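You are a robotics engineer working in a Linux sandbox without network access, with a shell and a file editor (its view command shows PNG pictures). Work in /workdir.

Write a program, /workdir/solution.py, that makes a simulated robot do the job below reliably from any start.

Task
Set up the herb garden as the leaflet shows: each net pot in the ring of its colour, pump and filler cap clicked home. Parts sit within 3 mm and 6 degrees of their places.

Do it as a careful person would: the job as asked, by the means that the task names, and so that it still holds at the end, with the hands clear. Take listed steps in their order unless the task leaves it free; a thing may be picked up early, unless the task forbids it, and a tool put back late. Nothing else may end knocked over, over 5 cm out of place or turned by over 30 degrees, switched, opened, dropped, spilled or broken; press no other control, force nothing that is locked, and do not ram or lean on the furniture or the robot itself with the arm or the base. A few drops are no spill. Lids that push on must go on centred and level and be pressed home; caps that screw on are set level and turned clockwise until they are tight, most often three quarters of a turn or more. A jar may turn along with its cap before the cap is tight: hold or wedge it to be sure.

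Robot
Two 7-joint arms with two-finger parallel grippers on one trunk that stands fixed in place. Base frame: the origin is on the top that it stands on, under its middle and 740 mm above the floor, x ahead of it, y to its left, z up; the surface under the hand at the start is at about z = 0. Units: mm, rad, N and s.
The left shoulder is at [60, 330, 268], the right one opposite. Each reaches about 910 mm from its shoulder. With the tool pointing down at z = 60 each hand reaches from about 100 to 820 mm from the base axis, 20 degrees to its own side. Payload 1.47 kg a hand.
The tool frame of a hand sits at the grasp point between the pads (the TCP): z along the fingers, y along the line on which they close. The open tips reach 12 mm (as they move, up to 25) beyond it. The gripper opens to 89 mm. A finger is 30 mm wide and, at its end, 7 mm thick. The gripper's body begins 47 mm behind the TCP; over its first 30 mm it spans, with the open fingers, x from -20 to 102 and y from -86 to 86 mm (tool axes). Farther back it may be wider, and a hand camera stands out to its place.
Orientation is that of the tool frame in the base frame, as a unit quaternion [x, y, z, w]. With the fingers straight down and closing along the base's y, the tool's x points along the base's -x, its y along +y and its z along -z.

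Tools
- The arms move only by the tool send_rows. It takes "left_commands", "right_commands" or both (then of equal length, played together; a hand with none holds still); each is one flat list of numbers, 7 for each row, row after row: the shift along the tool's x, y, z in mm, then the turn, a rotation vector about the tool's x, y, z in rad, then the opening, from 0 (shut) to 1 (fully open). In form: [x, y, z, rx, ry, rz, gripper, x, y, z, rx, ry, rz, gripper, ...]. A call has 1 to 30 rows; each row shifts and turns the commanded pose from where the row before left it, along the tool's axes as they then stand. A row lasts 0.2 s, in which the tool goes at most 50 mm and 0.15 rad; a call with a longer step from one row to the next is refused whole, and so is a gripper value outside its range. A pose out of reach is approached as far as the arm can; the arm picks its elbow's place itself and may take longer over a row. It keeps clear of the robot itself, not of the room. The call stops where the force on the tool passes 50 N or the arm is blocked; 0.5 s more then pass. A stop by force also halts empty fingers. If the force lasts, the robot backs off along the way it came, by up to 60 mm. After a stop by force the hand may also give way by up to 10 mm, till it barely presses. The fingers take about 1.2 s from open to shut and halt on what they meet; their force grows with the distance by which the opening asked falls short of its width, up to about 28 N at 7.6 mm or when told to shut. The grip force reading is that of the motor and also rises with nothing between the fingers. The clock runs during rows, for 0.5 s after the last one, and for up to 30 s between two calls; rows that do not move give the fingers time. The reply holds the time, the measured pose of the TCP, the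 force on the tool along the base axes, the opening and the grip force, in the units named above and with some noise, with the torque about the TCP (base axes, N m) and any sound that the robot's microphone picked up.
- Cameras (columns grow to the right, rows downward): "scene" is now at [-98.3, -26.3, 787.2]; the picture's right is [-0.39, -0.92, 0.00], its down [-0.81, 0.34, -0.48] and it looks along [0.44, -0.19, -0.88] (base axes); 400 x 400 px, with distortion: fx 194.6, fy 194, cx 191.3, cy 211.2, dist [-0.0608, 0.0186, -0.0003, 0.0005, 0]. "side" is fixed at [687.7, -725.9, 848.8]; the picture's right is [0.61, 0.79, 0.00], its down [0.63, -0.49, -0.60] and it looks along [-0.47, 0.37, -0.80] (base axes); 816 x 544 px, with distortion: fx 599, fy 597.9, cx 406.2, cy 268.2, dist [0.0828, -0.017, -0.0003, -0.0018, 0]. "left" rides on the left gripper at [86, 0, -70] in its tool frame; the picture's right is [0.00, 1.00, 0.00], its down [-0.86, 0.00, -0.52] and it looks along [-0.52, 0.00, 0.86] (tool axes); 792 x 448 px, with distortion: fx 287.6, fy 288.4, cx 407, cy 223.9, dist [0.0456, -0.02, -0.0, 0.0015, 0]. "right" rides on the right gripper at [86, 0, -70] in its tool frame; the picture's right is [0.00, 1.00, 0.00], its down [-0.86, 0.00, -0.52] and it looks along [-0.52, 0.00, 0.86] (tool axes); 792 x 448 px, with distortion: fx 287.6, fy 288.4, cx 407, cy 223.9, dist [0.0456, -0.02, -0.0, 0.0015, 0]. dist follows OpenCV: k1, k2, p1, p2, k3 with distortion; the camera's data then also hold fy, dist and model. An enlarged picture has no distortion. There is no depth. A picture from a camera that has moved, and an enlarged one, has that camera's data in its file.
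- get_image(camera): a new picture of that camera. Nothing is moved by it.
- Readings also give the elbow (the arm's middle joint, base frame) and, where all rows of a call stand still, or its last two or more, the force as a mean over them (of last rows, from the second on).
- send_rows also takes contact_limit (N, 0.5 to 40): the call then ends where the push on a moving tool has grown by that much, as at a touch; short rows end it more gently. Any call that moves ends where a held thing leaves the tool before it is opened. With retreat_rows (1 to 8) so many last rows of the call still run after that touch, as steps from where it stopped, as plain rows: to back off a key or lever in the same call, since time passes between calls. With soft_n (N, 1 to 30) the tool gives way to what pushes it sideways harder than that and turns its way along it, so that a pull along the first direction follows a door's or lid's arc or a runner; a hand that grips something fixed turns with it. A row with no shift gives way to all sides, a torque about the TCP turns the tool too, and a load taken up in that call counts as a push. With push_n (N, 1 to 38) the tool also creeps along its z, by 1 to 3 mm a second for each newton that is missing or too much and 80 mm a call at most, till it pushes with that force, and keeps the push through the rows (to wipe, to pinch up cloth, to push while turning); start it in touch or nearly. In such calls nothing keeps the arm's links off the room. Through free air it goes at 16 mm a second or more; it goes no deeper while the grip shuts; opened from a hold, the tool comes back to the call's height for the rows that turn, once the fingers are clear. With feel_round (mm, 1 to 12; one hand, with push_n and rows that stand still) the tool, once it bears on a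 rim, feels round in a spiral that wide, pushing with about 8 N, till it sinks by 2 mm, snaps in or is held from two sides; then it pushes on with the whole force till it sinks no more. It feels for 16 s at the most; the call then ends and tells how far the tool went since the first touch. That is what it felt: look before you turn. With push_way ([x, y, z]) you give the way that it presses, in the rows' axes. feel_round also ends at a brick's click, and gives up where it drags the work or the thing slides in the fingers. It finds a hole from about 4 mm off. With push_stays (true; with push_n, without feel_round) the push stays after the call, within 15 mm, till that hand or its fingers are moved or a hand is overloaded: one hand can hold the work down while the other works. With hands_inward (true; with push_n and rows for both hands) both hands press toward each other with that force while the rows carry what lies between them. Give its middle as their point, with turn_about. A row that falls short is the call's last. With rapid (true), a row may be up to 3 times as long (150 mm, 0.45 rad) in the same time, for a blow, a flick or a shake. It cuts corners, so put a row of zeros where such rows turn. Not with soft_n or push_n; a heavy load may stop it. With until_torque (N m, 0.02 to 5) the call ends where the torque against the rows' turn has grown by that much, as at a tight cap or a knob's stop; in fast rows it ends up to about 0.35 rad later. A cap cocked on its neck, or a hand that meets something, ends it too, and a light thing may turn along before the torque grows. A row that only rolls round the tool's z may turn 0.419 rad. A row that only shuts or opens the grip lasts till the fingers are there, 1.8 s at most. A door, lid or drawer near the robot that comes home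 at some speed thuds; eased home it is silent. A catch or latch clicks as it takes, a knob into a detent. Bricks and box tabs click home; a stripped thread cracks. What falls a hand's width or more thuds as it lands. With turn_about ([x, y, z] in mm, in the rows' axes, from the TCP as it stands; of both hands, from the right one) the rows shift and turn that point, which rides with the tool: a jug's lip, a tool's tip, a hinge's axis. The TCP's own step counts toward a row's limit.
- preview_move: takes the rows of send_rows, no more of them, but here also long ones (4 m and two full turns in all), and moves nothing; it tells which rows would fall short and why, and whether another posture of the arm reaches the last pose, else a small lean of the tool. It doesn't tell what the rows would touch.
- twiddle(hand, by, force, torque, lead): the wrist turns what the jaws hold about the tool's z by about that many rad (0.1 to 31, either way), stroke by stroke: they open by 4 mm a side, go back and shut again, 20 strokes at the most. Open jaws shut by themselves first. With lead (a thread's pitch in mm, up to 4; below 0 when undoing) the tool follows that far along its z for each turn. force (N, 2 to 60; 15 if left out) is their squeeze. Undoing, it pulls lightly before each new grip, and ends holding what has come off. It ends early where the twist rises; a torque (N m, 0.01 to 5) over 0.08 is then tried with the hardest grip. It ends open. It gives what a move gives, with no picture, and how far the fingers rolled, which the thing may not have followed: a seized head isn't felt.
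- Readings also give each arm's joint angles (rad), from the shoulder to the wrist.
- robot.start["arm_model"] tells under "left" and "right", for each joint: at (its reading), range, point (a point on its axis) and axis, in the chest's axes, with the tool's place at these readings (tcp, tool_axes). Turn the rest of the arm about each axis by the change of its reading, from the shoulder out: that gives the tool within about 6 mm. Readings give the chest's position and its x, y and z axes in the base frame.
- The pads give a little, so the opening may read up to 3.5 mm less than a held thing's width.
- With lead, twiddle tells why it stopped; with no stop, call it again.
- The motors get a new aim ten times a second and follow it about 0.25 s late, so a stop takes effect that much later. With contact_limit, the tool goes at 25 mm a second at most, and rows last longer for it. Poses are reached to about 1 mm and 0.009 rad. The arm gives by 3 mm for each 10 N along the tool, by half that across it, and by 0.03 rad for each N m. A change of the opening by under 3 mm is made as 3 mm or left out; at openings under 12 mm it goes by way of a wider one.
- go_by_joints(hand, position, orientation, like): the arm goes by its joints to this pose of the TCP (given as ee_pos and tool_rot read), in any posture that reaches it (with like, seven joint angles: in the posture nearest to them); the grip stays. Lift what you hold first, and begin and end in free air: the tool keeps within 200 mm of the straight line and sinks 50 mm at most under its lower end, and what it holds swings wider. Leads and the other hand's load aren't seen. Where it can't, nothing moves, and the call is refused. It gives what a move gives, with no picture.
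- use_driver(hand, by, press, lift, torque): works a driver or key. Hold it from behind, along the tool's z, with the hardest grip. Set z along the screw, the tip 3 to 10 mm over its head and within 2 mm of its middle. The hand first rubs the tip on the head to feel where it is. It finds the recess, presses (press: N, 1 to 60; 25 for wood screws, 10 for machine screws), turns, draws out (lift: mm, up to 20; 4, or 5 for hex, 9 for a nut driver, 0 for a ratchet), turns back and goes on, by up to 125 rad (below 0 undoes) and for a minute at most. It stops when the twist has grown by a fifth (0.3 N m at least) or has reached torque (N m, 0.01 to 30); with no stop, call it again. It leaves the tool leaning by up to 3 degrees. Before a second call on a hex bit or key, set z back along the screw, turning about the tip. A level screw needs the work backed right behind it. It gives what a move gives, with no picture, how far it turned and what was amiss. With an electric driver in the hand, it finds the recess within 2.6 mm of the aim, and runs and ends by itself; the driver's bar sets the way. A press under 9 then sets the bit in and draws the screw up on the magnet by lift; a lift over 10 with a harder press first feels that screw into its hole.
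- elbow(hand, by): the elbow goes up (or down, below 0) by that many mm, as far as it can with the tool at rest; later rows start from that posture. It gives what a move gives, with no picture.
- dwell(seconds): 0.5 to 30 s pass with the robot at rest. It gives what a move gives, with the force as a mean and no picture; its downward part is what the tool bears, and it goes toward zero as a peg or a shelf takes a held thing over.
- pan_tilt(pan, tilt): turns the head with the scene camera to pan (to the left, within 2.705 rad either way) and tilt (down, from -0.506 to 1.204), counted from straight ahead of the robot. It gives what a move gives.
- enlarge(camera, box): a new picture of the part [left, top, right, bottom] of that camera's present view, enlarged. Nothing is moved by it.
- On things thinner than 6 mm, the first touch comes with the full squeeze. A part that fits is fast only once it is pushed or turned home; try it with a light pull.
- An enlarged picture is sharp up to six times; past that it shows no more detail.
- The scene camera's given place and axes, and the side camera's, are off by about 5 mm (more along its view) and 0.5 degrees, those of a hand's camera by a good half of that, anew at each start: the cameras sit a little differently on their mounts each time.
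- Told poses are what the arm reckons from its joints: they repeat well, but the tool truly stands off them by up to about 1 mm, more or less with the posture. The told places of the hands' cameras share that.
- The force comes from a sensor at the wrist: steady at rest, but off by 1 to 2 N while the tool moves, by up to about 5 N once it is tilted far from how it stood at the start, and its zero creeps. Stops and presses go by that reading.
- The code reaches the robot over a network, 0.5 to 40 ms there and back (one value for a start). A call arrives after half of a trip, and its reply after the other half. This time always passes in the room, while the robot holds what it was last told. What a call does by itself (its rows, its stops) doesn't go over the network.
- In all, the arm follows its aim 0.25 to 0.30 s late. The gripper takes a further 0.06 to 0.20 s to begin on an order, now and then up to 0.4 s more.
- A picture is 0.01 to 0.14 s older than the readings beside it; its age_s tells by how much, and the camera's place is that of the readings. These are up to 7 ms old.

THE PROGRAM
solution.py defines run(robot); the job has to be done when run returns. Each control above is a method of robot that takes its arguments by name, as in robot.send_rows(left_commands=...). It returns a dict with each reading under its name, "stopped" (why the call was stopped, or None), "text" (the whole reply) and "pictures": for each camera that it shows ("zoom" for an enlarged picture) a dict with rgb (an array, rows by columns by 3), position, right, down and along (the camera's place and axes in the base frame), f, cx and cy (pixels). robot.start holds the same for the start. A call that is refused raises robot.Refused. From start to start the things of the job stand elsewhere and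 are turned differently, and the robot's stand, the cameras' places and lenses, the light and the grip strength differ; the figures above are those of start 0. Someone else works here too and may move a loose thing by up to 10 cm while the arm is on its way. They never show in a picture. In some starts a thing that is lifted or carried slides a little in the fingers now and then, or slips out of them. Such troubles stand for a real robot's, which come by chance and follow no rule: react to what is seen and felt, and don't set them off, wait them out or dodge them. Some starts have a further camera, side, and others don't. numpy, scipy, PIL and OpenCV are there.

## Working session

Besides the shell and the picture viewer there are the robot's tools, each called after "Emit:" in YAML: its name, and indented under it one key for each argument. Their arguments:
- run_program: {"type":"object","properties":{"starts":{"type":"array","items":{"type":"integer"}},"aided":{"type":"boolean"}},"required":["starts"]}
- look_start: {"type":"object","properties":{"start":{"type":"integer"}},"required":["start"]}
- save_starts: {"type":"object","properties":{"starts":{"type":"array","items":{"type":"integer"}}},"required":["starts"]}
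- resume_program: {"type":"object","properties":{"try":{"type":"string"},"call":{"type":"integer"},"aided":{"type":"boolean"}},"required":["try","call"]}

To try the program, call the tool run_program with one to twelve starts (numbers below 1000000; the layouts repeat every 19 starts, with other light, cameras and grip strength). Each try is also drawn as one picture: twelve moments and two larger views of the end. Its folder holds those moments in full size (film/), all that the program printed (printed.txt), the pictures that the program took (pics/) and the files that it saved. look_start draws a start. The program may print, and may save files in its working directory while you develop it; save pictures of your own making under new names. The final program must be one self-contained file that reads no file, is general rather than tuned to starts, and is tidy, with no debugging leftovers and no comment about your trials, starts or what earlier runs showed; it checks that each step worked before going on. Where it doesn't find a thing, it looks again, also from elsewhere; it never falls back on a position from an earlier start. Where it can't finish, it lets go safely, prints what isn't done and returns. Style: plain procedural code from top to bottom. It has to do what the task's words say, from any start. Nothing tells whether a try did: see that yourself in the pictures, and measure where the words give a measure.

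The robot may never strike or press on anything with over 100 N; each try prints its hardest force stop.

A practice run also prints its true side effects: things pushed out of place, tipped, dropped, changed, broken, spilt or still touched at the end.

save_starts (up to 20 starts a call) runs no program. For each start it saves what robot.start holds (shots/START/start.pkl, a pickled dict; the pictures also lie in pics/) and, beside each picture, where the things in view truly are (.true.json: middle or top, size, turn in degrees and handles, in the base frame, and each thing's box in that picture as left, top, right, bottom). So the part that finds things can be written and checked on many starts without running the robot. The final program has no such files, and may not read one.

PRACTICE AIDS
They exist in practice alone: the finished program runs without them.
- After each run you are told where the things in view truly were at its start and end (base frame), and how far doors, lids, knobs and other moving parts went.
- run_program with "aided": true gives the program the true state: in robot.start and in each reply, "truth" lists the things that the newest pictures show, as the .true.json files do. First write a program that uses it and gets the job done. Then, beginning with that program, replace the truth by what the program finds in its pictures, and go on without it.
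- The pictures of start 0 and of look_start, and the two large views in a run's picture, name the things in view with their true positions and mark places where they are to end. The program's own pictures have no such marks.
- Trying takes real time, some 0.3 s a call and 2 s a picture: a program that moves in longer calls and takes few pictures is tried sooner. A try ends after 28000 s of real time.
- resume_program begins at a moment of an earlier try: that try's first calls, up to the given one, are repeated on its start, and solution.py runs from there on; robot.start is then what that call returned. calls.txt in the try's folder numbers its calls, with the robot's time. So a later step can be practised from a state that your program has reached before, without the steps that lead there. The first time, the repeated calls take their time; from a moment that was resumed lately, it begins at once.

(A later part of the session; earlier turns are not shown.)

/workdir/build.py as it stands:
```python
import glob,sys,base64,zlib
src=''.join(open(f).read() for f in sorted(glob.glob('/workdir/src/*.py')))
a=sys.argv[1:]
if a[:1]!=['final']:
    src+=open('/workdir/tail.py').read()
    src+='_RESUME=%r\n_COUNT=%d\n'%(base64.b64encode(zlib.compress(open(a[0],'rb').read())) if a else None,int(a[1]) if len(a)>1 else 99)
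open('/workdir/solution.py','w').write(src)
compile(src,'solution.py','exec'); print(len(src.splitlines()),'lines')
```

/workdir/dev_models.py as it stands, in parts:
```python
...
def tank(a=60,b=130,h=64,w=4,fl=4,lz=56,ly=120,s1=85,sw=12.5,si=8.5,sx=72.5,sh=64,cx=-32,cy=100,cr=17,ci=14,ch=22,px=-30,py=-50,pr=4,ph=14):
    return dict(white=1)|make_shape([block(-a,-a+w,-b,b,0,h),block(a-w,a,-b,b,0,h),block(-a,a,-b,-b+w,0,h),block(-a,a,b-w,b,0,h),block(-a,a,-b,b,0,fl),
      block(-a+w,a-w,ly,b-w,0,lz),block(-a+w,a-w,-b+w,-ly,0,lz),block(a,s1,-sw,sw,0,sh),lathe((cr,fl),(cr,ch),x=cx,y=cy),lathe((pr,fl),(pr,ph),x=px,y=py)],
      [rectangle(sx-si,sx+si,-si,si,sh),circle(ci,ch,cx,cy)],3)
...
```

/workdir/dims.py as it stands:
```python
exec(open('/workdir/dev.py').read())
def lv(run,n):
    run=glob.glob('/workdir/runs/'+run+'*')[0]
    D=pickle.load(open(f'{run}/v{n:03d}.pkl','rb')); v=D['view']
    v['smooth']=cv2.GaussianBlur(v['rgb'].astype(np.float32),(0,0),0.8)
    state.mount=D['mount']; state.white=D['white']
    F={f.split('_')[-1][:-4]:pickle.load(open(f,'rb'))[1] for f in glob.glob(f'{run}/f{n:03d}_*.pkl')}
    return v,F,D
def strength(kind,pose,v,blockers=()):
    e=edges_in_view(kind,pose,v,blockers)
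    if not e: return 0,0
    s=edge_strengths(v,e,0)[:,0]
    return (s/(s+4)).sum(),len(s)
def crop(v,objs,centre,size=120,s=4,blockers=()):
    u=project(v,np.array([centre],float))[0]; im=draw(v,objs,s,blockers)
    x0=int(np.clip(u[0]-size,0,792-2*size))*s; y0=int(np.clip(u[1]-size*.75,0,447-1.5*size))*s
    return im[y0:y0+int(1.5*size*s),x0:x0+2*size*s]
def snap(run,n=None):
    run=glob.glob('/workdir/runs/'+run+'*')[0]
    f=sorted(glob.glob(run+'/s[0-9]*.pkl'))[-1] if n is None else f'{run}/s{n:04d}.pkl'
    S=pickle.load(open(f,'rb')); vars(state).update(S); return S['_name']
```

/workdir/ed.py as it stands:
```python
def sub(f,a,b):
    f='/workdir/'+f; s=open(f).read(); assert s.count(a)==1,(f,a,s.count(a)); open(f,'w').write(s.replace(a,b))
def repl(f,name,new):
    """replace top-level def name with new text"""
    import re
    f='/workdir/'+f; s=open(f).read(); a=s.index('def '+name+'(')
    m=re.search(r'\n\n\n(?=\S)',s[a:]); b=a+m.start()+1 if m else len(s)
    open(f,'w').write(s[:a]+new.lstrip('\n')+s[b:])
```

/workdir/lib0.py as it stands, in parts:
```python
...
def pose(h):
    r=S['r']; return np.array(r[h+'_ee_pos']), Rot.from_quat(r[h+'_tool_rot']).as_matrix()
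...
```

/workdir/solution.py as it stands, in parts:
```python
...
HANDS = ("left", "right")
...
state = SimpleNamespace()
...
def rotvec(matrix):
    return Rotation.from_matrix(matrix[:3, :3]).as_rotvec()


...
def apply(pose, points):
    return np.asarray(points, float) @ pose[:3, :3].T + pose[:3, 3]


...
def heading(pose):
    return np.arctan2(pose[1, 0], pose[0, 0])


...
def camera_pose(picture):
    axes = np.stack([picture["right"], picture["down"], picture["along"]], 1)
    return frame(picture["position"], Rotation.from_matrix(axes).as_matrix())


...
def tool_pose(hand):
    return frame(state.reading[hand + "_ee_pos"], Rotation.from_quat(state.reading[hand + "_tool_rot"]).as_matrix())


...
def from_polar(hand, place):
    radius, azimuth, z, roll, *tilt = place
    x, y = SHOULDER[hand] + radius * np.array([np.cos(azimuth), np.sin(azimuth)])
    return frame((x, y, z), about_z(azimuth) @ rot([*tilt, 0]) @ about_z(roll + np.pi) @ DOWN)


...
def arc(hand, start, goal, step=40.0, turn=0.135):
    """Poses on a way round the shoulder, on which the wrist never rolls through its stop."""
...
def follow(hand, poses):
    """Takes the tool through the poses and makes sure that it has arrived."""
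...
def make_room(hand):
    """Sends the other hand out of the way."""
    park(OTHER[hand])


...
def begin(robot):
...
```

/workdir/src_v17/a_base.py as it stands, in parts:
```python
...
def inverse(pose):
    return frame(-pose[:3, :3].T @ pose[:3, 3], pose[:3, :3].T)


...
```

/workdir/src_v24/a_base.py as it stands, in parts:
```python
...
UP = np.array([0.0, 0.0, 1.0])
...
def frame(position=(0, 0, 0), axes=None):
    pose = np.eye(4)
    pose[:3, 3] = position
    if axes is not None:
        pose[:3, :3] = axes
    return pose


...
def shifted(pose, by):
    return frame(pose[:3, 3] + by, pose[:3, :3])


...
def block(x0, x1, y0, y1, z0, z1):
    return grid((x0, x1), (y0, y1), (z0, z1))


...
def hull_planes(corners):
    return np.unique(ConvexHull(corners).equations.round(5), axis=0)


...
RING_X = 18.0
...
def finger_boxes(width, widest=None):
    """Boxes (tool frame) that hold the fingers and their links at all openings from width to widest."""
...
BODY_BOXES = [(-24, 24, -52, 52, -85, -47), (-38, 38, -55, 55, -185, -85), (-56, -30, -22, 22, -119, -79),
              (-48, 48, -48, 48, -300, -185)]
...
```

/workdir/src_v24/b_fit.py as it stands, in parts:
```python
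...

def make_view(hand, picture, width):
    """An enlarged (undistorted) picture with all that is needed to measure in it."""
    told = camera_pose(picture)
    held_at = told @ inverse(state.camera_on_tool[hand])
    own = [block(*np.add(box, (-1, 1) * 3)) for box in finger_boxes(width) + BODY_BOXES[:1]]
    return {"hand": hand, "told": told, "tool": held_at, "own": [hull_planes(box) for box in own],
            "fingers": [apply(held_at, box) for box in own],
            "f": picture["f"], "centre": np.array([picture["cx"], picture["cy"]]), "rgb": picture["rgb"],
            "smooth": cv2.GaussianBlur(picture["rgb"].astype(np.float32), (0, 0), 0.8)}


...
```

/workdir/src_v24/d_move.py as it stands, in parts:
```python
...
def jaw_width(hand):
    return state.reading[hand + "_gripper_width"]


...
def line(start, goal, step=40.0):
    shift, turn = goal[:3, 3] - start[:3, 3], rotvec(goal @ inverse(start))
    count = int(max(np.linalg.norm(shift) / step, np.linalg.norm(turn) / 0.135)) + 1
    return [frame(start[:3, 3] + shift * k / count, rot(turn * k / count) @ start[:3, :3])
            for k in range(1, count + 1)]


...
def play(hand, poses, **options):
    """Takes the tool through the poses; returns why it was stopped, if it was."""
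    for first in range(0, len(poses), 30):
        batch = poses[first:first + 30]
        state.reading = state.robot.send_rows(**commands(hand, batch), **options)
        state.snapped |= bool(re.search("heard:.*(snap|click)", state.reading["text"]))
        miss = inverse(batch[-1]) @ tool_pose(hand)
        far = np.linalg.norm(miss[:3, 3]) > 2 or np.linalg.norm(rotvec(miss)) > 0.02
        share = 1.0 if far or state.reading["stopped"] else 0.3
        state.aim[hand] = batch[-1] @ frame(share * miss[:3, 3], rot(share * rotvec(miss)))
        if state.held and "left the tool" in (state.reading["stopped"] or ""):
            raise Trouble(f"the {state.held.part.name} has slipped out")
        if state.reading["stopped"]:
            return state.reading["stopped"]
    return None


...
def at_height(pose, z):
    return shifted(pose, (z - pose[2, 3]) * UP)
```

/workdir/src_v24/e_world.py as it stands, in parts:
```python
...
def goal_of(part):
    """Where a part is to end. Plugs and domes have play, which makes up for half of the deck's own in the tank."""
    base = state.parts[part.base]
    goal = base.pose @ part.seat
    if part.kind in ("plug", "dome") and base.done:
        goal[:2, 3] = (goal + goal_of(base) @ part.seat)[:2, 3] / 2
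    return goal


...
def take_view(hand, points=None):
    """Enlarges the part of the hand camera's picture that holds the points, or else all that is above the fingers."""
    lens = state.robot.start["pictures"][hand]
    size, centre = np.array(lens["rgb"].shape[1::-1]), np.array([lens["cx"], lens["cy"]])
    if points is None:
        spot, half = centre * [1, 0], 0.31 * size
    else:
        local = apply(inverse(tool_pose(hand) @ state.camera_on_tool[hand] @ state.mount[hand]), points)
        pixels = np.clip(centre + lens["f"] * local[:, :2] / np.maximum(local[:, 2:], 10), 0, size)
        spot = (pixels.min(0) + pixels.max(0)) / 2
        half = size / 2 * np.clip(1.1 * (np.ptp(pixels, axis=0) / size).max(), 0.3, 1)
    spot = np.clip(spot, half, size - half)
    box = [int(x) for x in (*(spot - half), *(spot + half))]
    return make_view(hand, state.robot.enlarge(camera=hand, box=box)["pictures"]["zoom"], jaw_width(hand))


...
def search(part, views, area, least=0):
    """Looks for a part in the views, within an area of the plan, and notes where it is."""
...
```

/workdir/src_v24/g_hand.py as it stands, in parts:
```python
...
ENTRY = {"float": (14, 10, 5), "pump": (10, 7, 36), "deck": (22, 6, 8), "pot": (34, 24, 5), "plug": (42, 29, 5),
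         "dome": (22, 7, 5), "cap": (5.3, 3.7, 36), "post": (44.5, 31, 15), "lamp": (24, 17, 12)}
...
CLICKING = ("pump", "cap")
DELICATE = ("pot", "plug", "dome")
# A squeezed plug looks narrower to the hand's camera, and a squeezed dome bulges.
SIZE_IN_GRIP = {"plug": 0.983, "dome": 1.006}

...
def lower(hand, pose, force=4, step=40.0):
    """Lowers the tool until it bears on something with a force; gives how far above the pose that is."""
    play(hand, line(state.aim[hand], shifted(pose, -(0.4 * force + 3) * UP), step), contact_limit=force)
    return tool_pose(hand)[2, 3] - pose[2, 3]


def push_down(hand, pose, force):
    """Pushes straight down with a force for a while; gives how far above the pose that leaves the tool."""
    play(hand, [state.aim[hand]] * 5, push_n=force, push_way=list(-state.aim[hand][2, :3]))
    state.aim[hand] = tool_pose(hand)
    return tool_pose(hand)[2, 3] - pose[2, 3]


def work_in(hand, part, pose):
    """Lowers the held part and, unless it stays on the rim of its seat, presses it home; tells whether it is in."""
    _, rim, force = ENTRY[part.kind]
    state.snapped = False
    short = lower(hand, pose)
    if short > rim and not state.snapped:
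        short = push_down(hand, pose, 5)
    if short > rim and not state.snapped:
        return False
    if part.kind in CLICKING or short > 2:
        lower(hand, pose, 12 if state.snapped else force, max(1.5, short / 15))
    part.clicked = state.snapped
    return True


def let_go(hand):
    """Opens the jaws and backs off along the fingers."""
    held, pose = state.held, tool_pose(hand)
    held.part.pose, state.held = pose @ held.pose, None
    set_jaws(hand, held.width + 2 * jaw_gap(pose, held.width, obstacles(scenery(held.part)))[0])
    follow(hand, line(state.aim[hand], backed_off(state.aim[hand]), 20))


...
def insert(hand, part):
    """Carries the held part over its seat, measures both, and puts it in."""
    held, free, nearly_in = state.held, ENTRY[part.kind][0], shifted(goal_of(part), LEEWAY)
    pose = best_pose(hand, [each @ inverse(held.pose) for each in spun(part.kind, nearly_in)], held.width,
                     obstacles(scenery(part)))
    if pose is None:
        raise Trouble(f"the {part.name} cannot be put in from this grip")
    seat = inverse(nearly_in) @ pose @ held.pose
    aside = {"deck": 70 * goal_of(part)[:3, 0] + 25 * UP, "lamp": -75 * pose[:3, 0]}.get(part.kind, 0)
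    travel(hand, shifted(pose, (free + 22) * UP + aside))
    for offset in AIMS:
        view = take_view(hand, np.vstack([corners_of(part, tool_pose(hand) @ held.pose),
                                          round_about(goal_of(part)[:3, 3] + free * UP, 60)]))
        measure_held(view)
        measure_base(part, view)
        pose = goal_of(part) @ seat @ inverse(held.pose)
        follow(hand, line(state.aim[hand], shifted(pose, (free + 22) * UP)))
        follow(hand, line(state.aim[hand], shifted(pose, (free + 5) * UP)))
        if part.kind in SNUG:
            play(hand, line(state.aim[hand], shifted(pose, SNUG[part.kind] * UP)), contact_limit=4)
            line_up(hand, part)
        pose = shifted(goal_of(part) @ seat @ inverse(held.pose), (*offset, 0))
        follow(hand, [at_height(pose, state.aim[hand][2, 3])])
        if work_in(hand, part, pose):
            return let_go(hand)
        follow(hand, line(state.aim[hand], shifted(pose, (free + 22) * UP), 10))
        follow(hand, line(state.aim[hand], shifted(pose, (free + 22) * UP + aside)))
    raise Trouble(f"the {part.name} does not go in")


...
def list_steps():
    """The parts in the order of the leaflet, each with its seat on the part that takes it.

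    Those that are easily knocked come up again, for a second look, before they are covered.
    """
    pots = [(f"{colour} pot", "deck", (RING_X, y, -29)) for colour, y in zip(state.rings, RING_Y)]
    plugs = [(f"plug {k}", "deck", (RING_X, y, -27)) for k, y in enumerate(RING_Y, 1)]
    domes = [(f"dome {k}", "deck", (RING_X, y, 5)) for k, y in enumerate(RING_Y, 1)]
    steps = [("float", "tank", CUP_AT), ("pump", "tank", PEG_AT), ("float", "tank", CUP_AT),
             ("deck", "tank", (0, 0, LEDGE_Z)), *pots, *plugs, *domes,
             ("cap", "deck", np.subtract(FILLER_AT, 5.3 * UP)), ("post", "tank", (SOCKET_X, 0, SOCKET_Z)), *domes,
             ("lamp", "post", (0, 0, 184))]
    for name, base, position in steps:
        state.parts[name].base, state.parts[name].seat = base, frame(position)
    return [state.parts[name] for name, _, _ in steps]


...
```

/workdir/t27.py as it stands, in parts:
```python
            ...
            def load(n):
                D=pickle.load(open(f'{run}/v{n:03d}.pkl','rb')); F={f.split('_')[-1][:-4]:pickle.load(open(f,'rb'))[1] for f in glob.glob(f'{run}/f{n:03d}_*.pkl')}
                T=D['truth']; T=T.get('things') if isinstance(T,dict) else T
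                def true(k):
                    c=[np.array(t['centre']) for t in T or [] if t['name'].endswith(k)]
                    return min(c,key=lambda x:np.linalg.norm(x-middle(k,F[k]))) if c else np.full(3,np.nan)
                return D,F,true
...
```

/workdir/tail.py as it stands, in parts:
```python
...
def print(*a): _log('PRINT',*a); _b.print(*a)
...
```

Emit:
run_program:
  starts: [17]

```text
start 17: the program ran to its end; ended at 2 s after 12 calls; force stops 0; side effects: none; picture: runs/028_start17/film.png
truly, at the start (base frame, mm): red level float middle [303.0, -41.0, 43.0], turned 89.0 degrees; planting deck middle [221.0, 475.0, 32.0], turned -90.0 degrees; green net pot middle [119.0, -167.0, 22.0], turned -12.0 degrees; seed plug middle [345.0, -26.0, 35.0], turned -90.0 degrees; clear dome middle [280.0, -100.0, 26.0], turned -16.0 degrees; purple net pot middle [150.0, 243.0, 22.0], turned -102.0 degrees; seed plug middle [371.0, -94.0, 35.0], turned 163.0 degrees; clear dome middle [438.0, -205.0, 26.0], turned 0.0 degrees; yellow net pot middle [163.0, -244.0, 30.0], turned 38.0 degrees; seed plug middle [361.0, -149.0, 35.0], turned 19.0 degrees; clear dome middle [280.0, -189.0, 26.0], turned -1.0 degrees; orange net pot middle [123.0, -84.0, 17.0], turned -118.0 degrees; seed plug middle [404.0, -276.0, 35.0], turned 19.0 degrees; clear dome middle [270.0, -254.0, 26.0], turned -90.0 degrees; lamp post middle [417.0, 376.0, 93.0], turned -90.0 degrees; grow lamp middle [414.0, 503.0, 27.0], turned -141.0 degrees
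truly, at the end (base frame, mm): red level float middle [303.0, -41.0, 43.0], turned 89.0 degrees; planting deck middle [221.0, 475.0, 32.0], turned -90.0 degrees; green net pot middle [119.0, -167.0, 22.0], turned -12.0 degrees; seed plug middle [345.0, -26.0, 35.0], turned -90.0 degrees; clear dome middle [280.0, -100.0, 26.0], turned -16.0 degrees; purple net pot middle [150.0, 243.0, 22.0], turned -102.0 degrees; seed plug middle [371.0, -94.0, 35.0], turned 163.0 degrees; clear dome middle [438.0, -205.0, 26.0], turned 0.0 degrees; yellow net pot middle [163.0, -244.0, 30.0], turned 38.0 degrees; seed plug middle [361.0, -149.0, 35.0], turned 19.0 degrees; clear dome middle [280.0, -189.0, 26.0], turned -1.0 degrees; orange net pot middle [123.0, -84.0, 17.0], turned -118.0 degrees; seed plug middle [404.0, -276.0, 35.0], turned 19.0 degrees; clear dome middle [270.0, -254.0, 26.0], turned -90.0 degrees; lamp post middle [417.0, 376.0, 93.0], turned -90.0 degrees; grow lamp middle [414.0, 503.0, 27.0], turned -141.0 degrees
start left [ 86.1   -0.73 -69.5 ] [-424.44 -427.02 1530.72] 287.6 407.0 223.9
image left [ 86.1   -0.73 -69.6 ] [-424.73 -426.74 1530.73] 287.6 407.0 223.9
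zoom left [ 86.1   -0.73 -69.6 ] [-424.77 -426.68 1530.67] 578.8 410.6 441.7
zoom left [ 86.1   -0.73 -69.5 ] [-424.77 -426.68 1530.67] 576.4 604.8 244.8
image left [ 85.94  -1.06 -69.59] [-425.71 -426.36 1529.95] 287.6 407.0 223.9
zoom left [ 85.94  -1.06 -69.59] [-425.74 -426.4  1529.85] 578.8 410.6 441.7
['stopped', 'text', '2.01 times; it has an f, cx and cy of its own', 'pictures'] ['position', 'right', 'down', 'along', 'f', 'cx', 'cy', 'age_s', 'rgb']
start right [ 86.24  -0.83 -69.13] [-425.49 -426.87 1530.14] 287.6 407.0 223.9
image right [ 86.14  -0.73 -69.13] [-425.42 -426.94 1530.14] 287.6 407.0 223.9
zoom right [ 86.14  -0.73 -69.13] [-425.43 -426.93 1530.1 ] 578.8 410.6 441.7
zoom right [ 86.14  -0.73 -69.13] [-425.43 -426.93 1530.1 ] 576.4 604.8 244.8
image right [ 86.08  -0.65 -69.2 ] [-425.93 -426.36 1529.6 ] 287.6 407.0 223.9
zoom right [ 86.08  -0.65 -69.2 ] [-425.93 -426.38 1529.65] 578.8 410.6 441.7
['stopped', 'text', '2.01 times; it has an f, cx and cy of its own', 'pictures'] ['position', 'right', 'down', 'along', 'f', 'cx', 'cy', 'age_s', 'rgb']
```

```bash
cd /workdir; python build.py final; cat >> solution.py <<'E'
def run(robot):
    np.set_printoptions(suppress=True,precision=2)
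    begin(robot)
    def rep(hand):
        pic=robot.enlarge(camera=hand,box=[200,0,600,226])['pictures']['zoom']; t=tool_pose(hand)
        c=inverse(t)@camera_pose(pic); print(hand[0],t[:3,3].round(),round(heading(t),1),'base off',pic['position']-apply(t,(86,0,-70)),'rot',(rotvec(c@inverse(state.camera_on_tool[hand]))*1000).round(1))
    print(robot.start['pictures']['left']['position'],robot.start['pictures']['left']['along'],robot.start['left_tool_rot'],robot.start['left_ee_pos'])
    for hand in HANDS:
        make_room(hand)
        for r,a,z,roll in ((300,0,380,0),(300,0,300,2.3),(300,0,300,-2.3),(550,0,300,-1),(450,-.8,300,0),(450,.8,300,1)):
            follow(hand,arc(hand,state.aim[hand],from_polar(hand,(r,a,z,roll,0,0)))); rep(hand)
E
```

```text
1712 lines
```

Emit:
run_program:
  starts: [8]

```text
start 8: the program ran to its end; ended at 66 s after 32 calls; force stops 0; side effects: none; picture: runs/029_start8/film.png
truly, at the start (base frame, mm): red level float middle [494.0, -480.0, 43.0], turned -74.0 degrees; planting deck middle [240.0, 155.0, 32.0], turned -99.0 degrees; green net pot middle [240.0, -546.0, 30.0], turned -21.0 degrees; seed plug middle [404.0, -409.0, 35.0], turned -176.0 degrees; clear dome middle [320.0, -376.0, 26.0], turned -90.0 degrees; purple net pot middle [240.0, -376.0, 30.0], turned -90.0 degrees; seed plug middle [395.0, -452.0, 35.0], turned -90.0 degrees; clear dome middle [320.0, -452.0, 26.0], turned -90.0 degrees; yellow net pot middle [80.0, -601.0, 22.0], turned -151.0 degrees; seed plug middle [395.0, -528.0, 35.0], turned -90.0 degrees; clear dome middle [320.0, -528.0, 26.0], turned -90.0 degrees; orange net pot middle [152.0, -458.0, 22.0], turned 63.0 degrees; seed plug middle [496.0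, -613.0, 35.0], turned 166.0 degrees; clear dome middle [322.0, -614.0, 26.0], turned 96.0 degrees; lamp post middle [417.0, 26.0, 93.0], turned -99.0 degrees; grow lamp middle [502.0, 200.0, 14.0], turned -125.0 degrees
truly, at the end (base frame, mm): red level float middle [494.0, -480.0, 43.0], turned -74.0 degrees; planting deck middle [240.0, 155.0, 32.0], turned -99.0 degrees; green net pot middle [240.0, -546.0, 30.0], turned -21.0 degrees; seed plug middle [404.0, -409.0, 35.0], turned -176.0 degrees; clear dome middle [320.0, -376.0, 26.0], turned -90.0 degrees; purple net pot middle [240.0, -376.0, 30.0], turned -90.0 degrees; seed plug middle [395.0, -452.0, 35.0], turned -90.0 degrees; clear dome middle [320.0, -452.0, 26.0], turned -90.0 degrees; yellow net pot middle [80.0, -601.0, 22.0], turned -151.0 degrees; seed plug middle [395.0, -528.0, 35.0], turned -90.0 degrees; clear dome middle [320.0, -528.0, 26.0], turned -90.0 degrees; orange net pot middle [152.0, -458.0, 22.0], turned 63.0 degrees; seed plug middle [496.0, -613.0, 35.0], turned 166.0 degrees; clear dome middle [322.0, -614.0, 26.0], turned 96.0 degrees; lamp post middle [417.0, 26.0, 93.0], turned -99.0 degrees; grow lamp middle [502.0, 200.0, 14.0], turned -125.0 degrees
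[304.3 -38.4 399.3] [ 0.52 -0.   -0.86] [0.0, 1.0, 0.0, 0.0] [389.8, -37.7, 329.9]
l [360. 330. 380.] 0.0 base off [ 0.96 -0.81 -0.73] rot [-2.1 -1.4  0.6]
l [360. 330. 301.] 2.3 base off [ 0.67 -0.67 -0.6 ] rot [ 0.7 -0.8  0.2]
l [360. 330. 300.] -2.3 base off [ 1.01 -1.08 -0.44] rot [-1.2  0.7 -0.7]
l [611. 330. 300.] -1.0 base off [ 0.83 -1.02 -0.35] rot [-3.7 -1.9  2.2]
l [373.   7. 300.] -0.8 base off [ 0.85 -0.79 -0.17] rot [-3.1 -0.2  0.6]
l [374. 653. 301.] 1.8 base off [ 0.72 -0.44 -0.47] rot [ 1.3 -1.8  0.5]
r [ 360. -330.  380.] 0.0 base off [ 0.9  -0.11 -1.2 ] rot [-0.4 -2.3  1.2]
r [ 360. -330.  300.] 2.3 base off [ 0.66 -0.19 -0.87] rot [1.8 0.9 0.9]
r [ 360. -330.  300.] -2.3 base off [ 0.27 -0.54 -1.06] rot [0.5 0.1 1.1]
r [ 610. -330.  300.] -1.0 base off [ 0.65 -0.59 -0.9 ] rot [-1.9  0.2  1.5]
r [ 373. -653.  300.] -0.8 base off [ 1.22 -0.54 -0.97] rot [-2.4 -1.9  1.4]
r [374.  -7. 300.] 1.8 base off [ 0.86 -0.09 -0.83] rot [ 1.7 -0.7 -0.2]
```

```bash
cd /workdir; grep -h -E "v[0-9]+ plug [1-4] .*true z" runs/024*/log.txt | sed -E 's/.*true z/z/' | sort | uniq -c | sort -rn | head; grep -h -E "v[0-9]+ dome [1-4] .*true z" runs/024*/log.txt | sed -E 's/.*true z/z/' | sort | uniq -c | sort -rn | head -5
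cat > t28.py <<'E'
exec(open('dims.py').read())
import sys,re
np.set_printoptions(suppress=True,linewidth=200,precision=2,floatmode='fixed',sign=' ')
# in-hand error relative to the deck, in tool axes, by kind
R_={}
for run in sorted(sum((glob.glob('runs/'+a+'*') for a in sys.argv[1:]),[])):
    L=open(run+'/log.txt').read().split('\n')
    for i,l in enumerate(L):
        if '== install' in l: cur=l.split('install ')[1]
        m=re.search(r'v(\d+) in hand .*err \[(.*?)\]',l)
        if m and 'deck' in L[i+2] and 'err' in L[i+2] and m[1] in L[i+2]:
            D=pickle.load(open(f'{run}/v{int(m[1]):03d}.pkl','rb')); R=D['view']['tool'][:3,:3]
            e=np.array(eval(m[2]))-np.array(eval(re.search(r'err \[(.*?)\]',L[i+2])[1]))
            R_.setdefault(D['held'][0],[]).append(np.r_[R.T@e,D['width']])
        m=re.search(r'v(\d+) deck .*err \[(.*?)\]',l)
        if m and i+1<len(L) and 'err' in L[i+1] and f'v{m[1]} ' in L[i+1] and 'deck' not in L[i+1] and '?' not in cur:
            D=pickle.load(open(f'{run}/v{int(m[1]):03d}.pkl','rb')); R=D['view']['tool'][:3,:3]
            k=[k for k in ('pot','plug','dome') if k in cur]
            if k:
              for j,t in ((1,'home'),(2,'astray')):
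                e=np.array(eval(re.search(r'err \[(.*?)\]',L[i+j])[1]))-np.array(eval(m[2]))
                R_.setdefault(k[0]+' '+t,[]).append(np.r_[R.T@e,0])
            R_.setdefault('deck',[]).append(np.r_[eval(m[2]),0])
for k,a in R_.items(): print(k,len(a),np.median(a,0),np.std(a,0))
E
python t28.py 023 024
```

```text
     72 z [30.0, 84.0] tilt 0
     34 z [8.0, 62.0] tilt 0
      2 z [0.0, 54.0] tilt 0
      1 z [-9.0, 35.0] tilt 83
      1 z [-10.0, 35.0] tilt 83
    153 z [61.0, 97.0] tilt 0
     36 z [8.0, 44.0] tilt 0
pot 64 [ 0.48 -0.06 -1.40 41.50] [ 0.49  0.41  0.33  0.69]
pot home 64 [-0.32 -0.08 -0.60  0.00] [ 0.40  0.42  0.09  0.00]
pot astray 64 [-0.44 -0.07 -0.40  0.00] [ 0.41  0.42  0.15  0.00]
deck 195 [ 0.00 -0.20 -0.70  0.00] [ 0.86  0.82  0.28  0.00]
plug 64 [-0.96 -0.13 -0.90 27.20] [ 0.51  0.51  0.54  0.24]
plug home 64 [-0.97 -0.13 -0.00  0.00] [ 0.37  0.41  0.10  0.00]
plug astray 64 [-0.24 -0.14 -0.90  0.00] [ 0.46  0.58  0.46  0.00]
dome 74 [-0.33  0.06 -0.60 49.20] [ 0.45  0.47  0.36  0.36]
dome home 67 [-0.06 -0.05 -0.60  0.00] [ 0.42  0.44  0.16  0.00]
dome astray 67 [-0.39 -0.10 -0.30  0.00] [ 0.69  0.46  0.66  0.00]
```

```bash
cd /workdir; cat > e2.py <<'E'
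from ed import sub,repl
repl('src/b_fit.py','make_view','''def make_view(hand, picture):
    """An enlarged (undistorted) picture with all that is needed to measure in it.

    The camera is placed by the tool's reading, so that pictures and moves share one frame.
    """
    tool = tool_pose(hand)
    told = frame(apply(tool, state.camera_on_tool[hand][:3, 3]), camera_pose(picture)[:3, :3])
    own = [block(*np.add(box, (-1, 1) * 3)) for box in finger_boxes(jaw_width(hand)) + BODY_BOXES[:1]]
    return {"hand": hand, "told": told, "tool": tool, "own": [hull_planes(box) for box in own],
            "fingers": [apply(tool, box) for box in own],
            "f": picture["f"], "centre": np.array([picture["cx"], picture["cy"]]), "rgb": picture["rgb"],
            "smooth": cv2.GaussianBlur(picture["rgb"].astype(np.float32), (0, 0), 0.8)}
''')
sub('src/e_world.py','["pictures"]["zoom"], jaw_width(hand))','["pictures"]["zoom"])')
sub('src/d_move.py','''        state.snapped |= bool(re.search("heard:.*(snap|click)", state.reading["text"]))
''','''        for sound in re.findall("snap|click|pop", state.reading["text"].partition("heard:")[2].split("\\n")[0]):
            state.snapped = sound != "pop"
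''')
sub('src/g_hand.py','''# A squeezed plug looks narrower to the hand's camera, and a squeezed dome bulges.
SIZE_IN_GRIP = {"plug": 0.983, "dome": 1.006}''','''# A squeezed plug looks narrower to the hand's camera, and a squeezed pot bulges.
SIZE_IN_GRIP = {"plug": 0.973, "pot": 1.005}''')
sub('src/g_hand.py','(RING_X, y, -27)','(RING_X, y, -26.2)')
repl('src/g_hand.py','push_down','''def push_down(hand, pose, **options):
    """Pushes straight down for a while; gives how far above the pose that leaves the tool."""
    play(hand, [state.aim[hand]] * 5, push_way=list(-state.aim[hand][2, :3]), **options)
    state.aim[hand] = tool_pose(hand)
    return tool_pose(hand)[2, 3] - pose[2, 3]
''')
repl('src/g_hand.py','work_in','''def work_in(hand, part, pose):
    """Lowers the held part and, unless it stays on the rim of its seat, presses it home; tells whether it is in."""
    _, rim, force = ENTRY[part.kind]
    clicking, state.snapped = part.kind in CLICKING, False
    short = lower(hand, pose)
    if short > rim and not state.snapped:
        short = push_down(hand, pose, push_n=8, feel_round=3) if clicking else push_down(hand, pose, push_n=5)
    if short > rim and not state.snapped:
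        return False
    for share in (0.4, 0.7, 1) if clicking else (1,) * (short > 2):
        if not state.snapped:
            short = lower(hand, at_height(state.aim[hand], pose[2, 3]), share * force, max(1.5, short / 15))
    return True
''')
sub('src/g_hand.py','''            return let_go(hand)
        follow(hand, line(state.aim[hand], shifted(pose, (free + 22) * UP), 10))''','''            let_go(hand)
            part.clicked = state.snapped
            return
        follow(hand, line(state.aim[hand], shifted(pose, (free + 22) * UP), 10))''')
sub('src/e_world.py','''    """Where a part is to end. Plugs and domes have play, which makes up for half of the deck's own in the tank."""''','''    """Where a part is to end. Parts that sit loosely on the deck make up for half of its play in the tank."""''')
sub('src/e_world.py','''("plug", "dome") and base.done''','''("pot", "plug", "dome") and base.done''')
E
python e2.py; grep -h -o "heard.*" runs/*/log.txt | sort | uniq -c; grep -n "make_view" *.py | head; python build.py
```

```text
      1 heard: pop
     28 heard: snap
      2 heard: snap stopped in row 1 (left hand): the force on the tool changed by as much as was asked; the commanded pose now lies on the row's line, as far along as the tool got
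      6 heard: snap stopped in row 1 (right hand): the force on the tool changed by as much as was asked; the commanded pose now lies on the row's line, as far along as the tool got
      1 heard: snap stopped in row 11 (left hand): the force on the tool changed by as much as was asked; the commanded pose now lies on the row's line, as far along as the tool got
      3 heard: snap stopped in row 11 (right hand): the force on the tool changed by as much as was asked; the commanded pose now lies on the row's line, as far along as the tool got
      1 heard: snap stopped in row 12 (left hand): the force on the tool changed by as much as was asked; the commanded pose now lies on the row's line, as far along as the tool got
      7 heard: snap stopped in row 13 (right hand): the force on the tool changed by as much as was asked; the commanded pose now lies on the row's line, as far along as the tool got
      5 heard: snap stopped in row 14 (right hand): the force on the tool changed by as much as was asked; the commanded pose now lies on the row's line, as far along as the tool got
      4 heard: snap stopped in row 15 (right hand): the force on the tool changed by as much as was asked; the commanded pose now lies on the row's line, as far along as the tool got
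      1 heard: snap stopped in row 17 (right hand): the force on the tool changed by as much as was asked; the commanded pose now lies on the row's line, as far along as the tool got
      1 heard: snap stopped in row 3 (right hand): it sank and bears again, or is held from two sides; the commanded pose is now the measured one
      1 heard: snap stops so far: 1, the hardest at 63 N stopped in row 4 (left hand): the force on the tool passed its limit at 63 N (the readings are from after the stop); the commanded pose is now the measured one
      1 heard: thud stopped in row 27 (right hand): the held thing left the tool; the commanded pose is now the measured one
      1 heard: thud stopped in row 7 (right hand): the held thing left the tool; the commanded pose is now the measured one
collect.py:9:    return make_view(hand, picture, jaw_width(hand))
dev.py:33:    V=[dict(make_view(p['hand'],p,89),tag=p['tag']) for p in D]
e2.py:2:repl('src/b_fit.py','make_view','''def make_view(hand, picture):
solution.py:248:def make_view(hand, picture, width):
solution.py:825:    return make_view(hand, state.robot.enlarge(camera=hand, box=box)["pictures"]["zoom"], jaw_width(hand))
t6.py:4:    V=[make_view(p['hand'],p,89) for p in pickle.load(open(f'runs/006_start{i}/data.pkl','rb'))]
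1808 lines
```

```bash
cd /workdir; cat > e2.py <<'E'
from ed import sub,repl
repl('src/g_hand.py','work_in','''def work_in(hand, part, pose):
    """Lowers the held part and, unless it stays on the rim of its seat, presses it home; tells whether it is in."""
    _, rim, force = ENTRY[part.kind]
    clicking, state.snapped = part.kind in CLICKING, False
    short = lower(hand, pose)
    if short > rim and not state.snapped:
        short = push_down(hand, pose, push_n=8, feel_round=3) if clicking else push_down(hand, pose, push_n=5)
    if short > rim and not state.snapped:
        return False
    for push in (0.4 * force, 0.7 * force, force) if clicking else (force,):
        if not state.snapped and (clicking or short > 2):
            short = lower(hand, at_height(state.aim[hand], pose[2, 3]), push, max(1.5, short / 15))
    return True
''')
E
python e2.py; python build.py; grep -B4 "left the tool" runs/0[12]*/log.txt | grep -E "left the tool|jaws|plan" | sed -E 's/(left|right) joints allow[^]]*\]//; s/the commanded.*//' | cut -c1-200
```

```text
1808 lines
runs/017_start1/log.txt-[135 173s]  plan pump [570.7, -190.0, 0.0] yaw -90.2 lean 0.0 -> right w 32 pitch 0.00 polar [529.55, 0.27, 35.95, 0.0, 0.0, 0.0] rest None 1.0s
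runs/017_start1/log.txt-[142 188s]    jaws 22.0 -> 31.5 24.3
runs/017_start1/log.txt:[146 189s]    rows {} pos [568.9, -188.2, 250.6] F [-0.5, -0.3, -0.1] w 22.0 |  heard: thud stopped in row 7 (right hand): the held thing left the tool; 
runs/017_start1/log.txt:[146 191s]   !! travel the right hand did not arrive (stopped in row 7 (right hand): the held thing left the tool; 
runs/017_start1/log.txt:[146 191s] PRINT the right hand did not arrive (stopped in row 7 (right hand): the held thing left the tool; 
runs/017_start1/log.txt-[497 630s]  plan post [412.4, 337.1, 6.2] yaw -7.6 lean 0.0 -> left w 16 pitch 0.00 polar [352.47, 0.02, 172.61, -0.15, -0.0, 0.0] rest None 0.7s
runs/017_start1/log.txt-[503 638s]    jaws 6.0 -> 16.0 24.2
runs/017_start1/log.txt:[507 639s]    rows {} pos [407.7, 201.4, 242.0] F [0.5, -0.2, -0.1] w 6.5 |  stopped in row 4 (left hand): the held thing left the tool; 
runs/017_start1/log.txt:[507 640s]   !! travel the left hand did not arrive (stopped in row 4 (left hand): the held thing left the tool; 
runs/017_start1/log.txt:[507 640s] PRINT the left hand did not arrive (stopped in row 4 (left hand): the held thing left the tool; 
runs/018_start1/log.txt-[118 148s]  plan pump [439.7, -58.3, 24.3] yaw 119.3 lean 90.6 -> right w 32 pitch 1.10 polar [464.36, 0.56, 45.33, -1.63, 0.48, -0.03] rest [540.0, -220.0, 0.0] yaw -60.0 lean
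runs/018_start1/log.txt-[124 158s]    jaws 22.0 -> 32.0 25.1
runs/018_start1/log.txt:[127 160s]    rows {} pos [513.9, -162.2, 108.9] F [-1.0, 0.4, 0.0] w 22.0 |  stopped in row 18 (right hand): the held thing left the tool; 
runs/021_start4/log.txt:[130 165s]    rows {} pos [265.0, -80.2, 107.2] F [-0.3, -0.4, -0.1] w 0.0 |  stopped in row 2 (right hand): the held thing left the tool; 
runs/022_start4/log.txt-[373 484s]  plan plug 4 [428.5, -527.2, 8.0] yaw -0.0 lean 0.0 -> right w 28.4 pitch 0.00 polar [417.98, -0.49, 76.65, 0.09, 0.0, 0.0] rest None 0.8s
runs/022_start4/log.txt-[380 495s]    jaws 24.4 -> 26.6 7.0
runs/022_start4/log.txt:[384 496s]    rows {} pos [437.6, -372.9, 156.0] F [-0.1, -1.1, -0.2] w 23.8 |  stopped in row 7 (right hand): the held thing left the tool; 
runs/022_start7/log.txt-[232 310s]  plan purple pot [230.0, -707.9, 14.3] yaw 157.6 lean 79.0 -> right w 42 pitch 0.80 polar [380.95, -1.23, 40.5, -2.3, 0.43, -0.38] rest [210.0, -700.0, 0.0] yaw 180.
runs/022_start7/log.txt-[238 321s]    jaws 38.0 -> 42.2 18.4
runs/022_start7/log.txt:[239 321s]    rows {} pos [182.8, -693.5, 89.1] F [0.3, 0.0, 0.2] w 38.0 |  stopped in row 5 (right hand): the held thing left the tool; 
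runs/023_start7/log.txt-[348 471s]  plan plug 2 [381.7, -422.4, 8.0] yaw -0.0 lean 0.0 -> right w 28.4 pitch 0.00 polar [334.68, -0.28, 76.65, 0.38, 0.0, -0.0] rest None 1.3s
runs/023_start7/log.txt-[354 481s]    jaws 24.4 -> 27.4 7.9
runs/023_start7/log.txt:[358 482s]    rows {} pos [379.5, -267.4, 157.5] F [0.5, 0.2, 0.5] w 23.6 |  stopped in row 7 (right hand): the held thing left the tool; 
runs/024_start10/log.txt:[242 295s]    rows {} pos [227.2, 118.3, 73.3] F [0.1, 0.2, -0.2] w 22.0 |  stopped in row 4 (left hand): the held thing left the tool; 
runs/024_start10/log.txt-[369 453s]  plan yellow pot [191.5, -254.1, 8.0] yaw -0.0 lean 0.0 -> right w 42 pitch -0.30 polar [158.66, 0.52, 66.04, -0.01, 0.0, 0.3] rest [510.0, -220.0, 0.0] yaw 180.0 l
runs/024_start10/log.txt-[375 466s]    jaws 38.0 -> 41.6 18.0
runs/024_start10/log.txt:[378 467s]    rows {} pos [515.8, -219.2, 88.8] F [-0.6, 0.4, 0.7] w 38.0 |  stopped in row 15 (right hand): the held thing left the tool; 
runs/024_start15/log.txt-[564 737s]  plan lamp [489.8, 291.7, 47.2] yaw 48.6 lean 14.7 -> left w 24.6 pitch 0.00 polar [423.57, -0.13, 56.15, 0.99, 0.23, 0.12] rest None 0.5s
runs/024_start15/log.txt-[570 746s]    jaws 14.6 -> 24.8 27.7
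runs/024_start15/log.txt:[571 746s]    rows {} pos [479.7, 275.7, 107.1] F [-0.2, -0.2, 0.0] w 14.4 |  stopped in row 5 (left hand): the held thing left the tool; 
runs/024_start16/log.txt-[229 301s]  plan green pot [69.5, -225.5, 0.0] yaw 0.0 lean 0.0 -> right w 42 pitch -0.50 polar [115.92, 1.47, 56.25, -0.14, 0.07, 0.5] rest [510.0, -340.0, 0.0] yaw 180.0 lea
runs/024_start16/log.txt-[235 312s]    jaws 38.0 -> 42.0 18.2
runs/024_start16/log.txt:[238 313s]    rows {} pos [521.0, -341.4, 84.8] F [-0.4, -0.5, 0.3] w 38.0 |  heard: thud stopped in row 27 (right hand): the held thing left the tool; 
runs/024_start16/log.txt-[688 898s]  plan lamp [381.8, 437.6, 45.6] yaw 4.0 lean 0.0 -> left w 24.6 pitch 0.00 polar [323.84, 0.34, 56.9, -0.27, 0.0, 0.0] rest None 0.3s
runs/024_start16/log.txt-[694 909s]    jaws 14.6 -> 24.9 26.2
runs/024_start16/log.txt:[695 909s]    rows {} pos [365.2, 436.8, 109.0] F [-0.4, 0.6, -0.2] w 14.8 |  stopped in row 5 (left hand): the held thing left the tool; 
```

Emit:
run_program:
  starts: [17,8,3]
  aided: true

```text
start 17: the program ran to its end; ended at 882 s after 667 calls; force stops 0; side effects: none; picture: runs/030_start17/film.png
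truly, at the start (base frame, mm): red level float middle [303.0, -41.0, 43.0], turned 89.0 degrees; planting deck middle [221.0, 475.0, 32.0], turned -90.0 degrees; green net pot middle [119.0, -167.0, 22.0], turned -12.0 degrees; seed plug middle [345.0, -26.0, 35.0], turned -90.0 degrees; clear dome middle [280.0, -100.0, 26.0], turned -16.0 degrees; purple net pot middle [150.0, 243.0, 22.0], turned -102.0 degrees; seed plug middle [371.0, -94.0, 35.0], turned 163.0 degrees; clear dome middle [438.0, -205.0, 26.0], turned 0.0 degrees; yellow net pot middle [163.0, -244.0, 30.0], turned 38.0 degrees; seed plug middle [361.0, -149.0, 35.0], turned 19.0 degrees; clear dome middle [280.0, -189.0, 26.0], turned -1.0 degrees; orange net pot middle [123.0, -84.0, 17.0], turned -118.0 degrees; seed plug middle [404.0, -276.0, 35.0], turned 19.0 degrees; clear dome middle [270.0, -254.0, 26.0], turned -90.0 degrees; lamp post middle [417.0, 376.0, 93.0], turned -90.0 degrees; grow lamp middle [414.0, 503.0, 27.0], turned -141.0 degrees
truly, at the end (base frame, mm): red level float middle [225.0, 270.0, 43.0], turned 76.0 degrees; planting deck middle [258.0, 171.0, 68.0], turned -90.0 degrees; green net pot middle [275.0, 255.0, 49.0], turned -84.0 degrees; seed plug middle [276.0, 199.0, 57.0], turned -76.0 degrees; clear dome middle [275.0, 143.0, 79.0], turned -3.0 degrees; purple net pot middle [276.0, 199.0, 49.0], turned -156.0 degrees; seed plug middle [275.0, 143.0, 57.0], turned 174.0 degrees; clear dome middle [275.0, 87.0, 79.0], turned 13.0 degrees; yellow net pot middle [275.0, 143.0, 49.0], turned 75.0 degrees; seed plug middle [274.0, 254.0, 57.0], turned 94.0 degrees; clear dome middle [276.0, 199.0, 79.0], turned 42.0 degrees; orange net pot middle [276.0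, 87.0, 49.0], turned -170.0 degrees; seed plug middle [275.0, 88.0, 57.0], turned 69.0 degrees; clear dome middle [275.0, 255.0, 79.0], turned -62.0 degrees; lamp post middle [328.0, 170.0, 105.0], turned -90.0 degrees; grow lamp middle [295.0, 170.0, 184.0], turned -90.0 degrees
the left hand did not arrive (out of reach)
the fingers did not close on the plug 4
the plug 4 is not where it was
The herb garden is set up.

start 8: the program ran to its end; ended at 709 s after 564 calls; force stops 0; side effects: none; picture: runs/030_start8/film.png
truly, at the start (base frame, mm): red level float middle [494.0, -480.0, 43.0], turned -74.0 degrees; planting deck middle [240.0, 155.0, 32.0], turned -99.0 degrees; green net pot middle [240.0, -546.0, 30.0], turned -21.0 degrees; seed plug middle [404.0, -409.0, 35.0], turned -176.0 degrees; clear dome middle [320.0, -376.0, 26.0], turned -90.0 degrees; purple net pot middle [240.0, -376.0, 30.0], turned -90.0 degrees; seed plug middle [395.0, -452.0, 35.0], turned -90.0 degrees; clear dome middle [320.0, -452.0, 26.0], turned -90.0 degrees; yellow net pot middle [80.0, -601.0, 22.0], turned -151.0 degrees; seed plug middle [395.0, -528.0, 35.0], turned -90.0 degrees; clear dome middle [320.0, -528.0, 26.0], turned -90.0 degrees; orange net pot middle [152.0, -458.0, 22.0], turned 63.0 degrees; seed plug middle [496.0, -613.0, 35.0], turned 166.0 degrees; clear dome middle [322.0, -614.0, 26.0], turned 96.0 degrees; lamp post middle [417.0, 26.0, 93.0], turned -99.0 degrees; grow lamp middle [502.0, 200.0, 14.0], turned -125.0 degrees
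truly, at the end (base frame, mm): red level float middle [276.0, -80.0, 43.0], turned -59.0 degrees; planting deck middle [308.0, -179.0, 68.0], turned -90.0 degrees; green net pot middle [325.0, -96.0, 49.0], turned 2.0 degrees; seed plug middle [326.0, -96.0, 57.0], turned -45.0 degrees; clear dome middle [325.0, -96.0, 79.0], turned 23.0 degrees; purple net pot middle [325.0, -151.0, 49.0], turned 13.0 degrees; seed plug middle [325.0, -152.0, 57.0], turned -43.0 degrees; clear dome middle [325.0, -208.0, 79.0], turned -4.0 degrees; yellow net pot middle [326.0, -207.0, 49.0], turned -16.0 degrees; seed plug middle [325.0, -264.0, 57.0], turned -57.0 degrees; clear dome middle [325.0, -152.0, 79.0], turned 22.0 degrees; orange net pot middle [326.0, -263.0, 49.0], turned -172.0 degrees; seed plug middle [326.0, -208.0, 57.0], turned -145.0 degrees; clear dome middle [325.0, -263.0, 79.0], turned -159.0 degrees; lamp post middle [378.0, -180.0, 105.0], turned 180.0 degrees; grow lamp middle [345.0, -180.0, 184.0], turned -90.0 degrees
the lamp cannot be put in from this grip
The herb garden is set up.

start 3: the program ran to its end; ended at 789 s after 600 calls; force stops 0; side effects: none; picture: runs/030_start3/film.png
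truly, at the start (base frame, mm): red level float middle [385.0, -71.0, 43.0], turned -100.0 degrees; planting deck middle [201.0, 459.0, 32.0], turned -82.0 degrees; green net pot middle [190.0, -178.0, 30.0], turned -90.0 degrees; seed plug middle [353.0, 3.0, 35.0], turned 53.0 degrees; clear dome middle [246.0, -20.0, 26.0], turned -157.0 degrees; purple net pot middle [159.0, 112.0, 22.0], turned 3.0 degrees; seed plug middle [322.0, -128.0, 35.0], turned -90.0 degrees; clear dome middle [270.0, -102.0, 26.0], turned -90.0 degrees; yellow net pot middle [23.0, -235.0, 22.0], turned -37.0 degrees; seed plug middle [345.0, -178.0, 35.0], turned -90.0 degrees; clear dome middle [270.0, -178.0, 26.0], turned -90.0 degrees; orange net pot middle [75.0, -76.0, 22.0], turned 100.0 degrees; seed plug middle [257.0, -276.0, 35.0], turned 45.0 degrees; clear dome middle [423.0, -261.0, 26.0], turned 174.0 degrees; lamp post middle [407.0, 386.0, 93.0], turned -82.0 degrees; grow lamp middle [380.0, 553.0, 19.0], turned 38.0 degrees
truly, at the end (base frame, mm): red level float middle [226.0, 270.0, 43.0], turned -54.0 degrees; planting deck middle [258.0, 171.0, 68.0], turned -90.0 degrees; green net pot middle [275.0, 254.0, 49.0], turned -63.0 degrees; seed plug middle [275.0, 87.0, 57.0], turned 30.0 degrees; clear dome middle [276.0, 143.0, 79.0], turned -159.0 degrees; purple net pot middle [276.0, 198.0, 49.0], turned -82.0 degrees; seed plug middle [275.0, 254.0, 57.0], turned -37.0 degrees; clear dome middle [275.0, 199.0, 79.0], turned -94.0 degrees; yellow net pot middle [276.0, 142.0, 49.0], turned -99.0 degrees; seed plug middle [275.0, 198.0, 57.0], turned -39.0 degrees; clear dome middle [275.0, 255.0, 79.0], turned -65.0 degrees; orange net pot middle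 [276.0, 87.0, 49.0], turned 76.0 degrees; seed plug middle [275.0, 143.0, 57.0], turned 93.0 degrees; clear dome middle [276.0, 87.0, 79.0], turned -129.0 degrees; lamp post middle [329.0, 170.0, 105.0], turned -90.0 degrees; grow lamp middle [295.0, 170.0, 184.0], turned -90.0 degrees
the float cannot be put in from this grip
the left hand did not arrive (out of reach)
The herb garden is set up.
```

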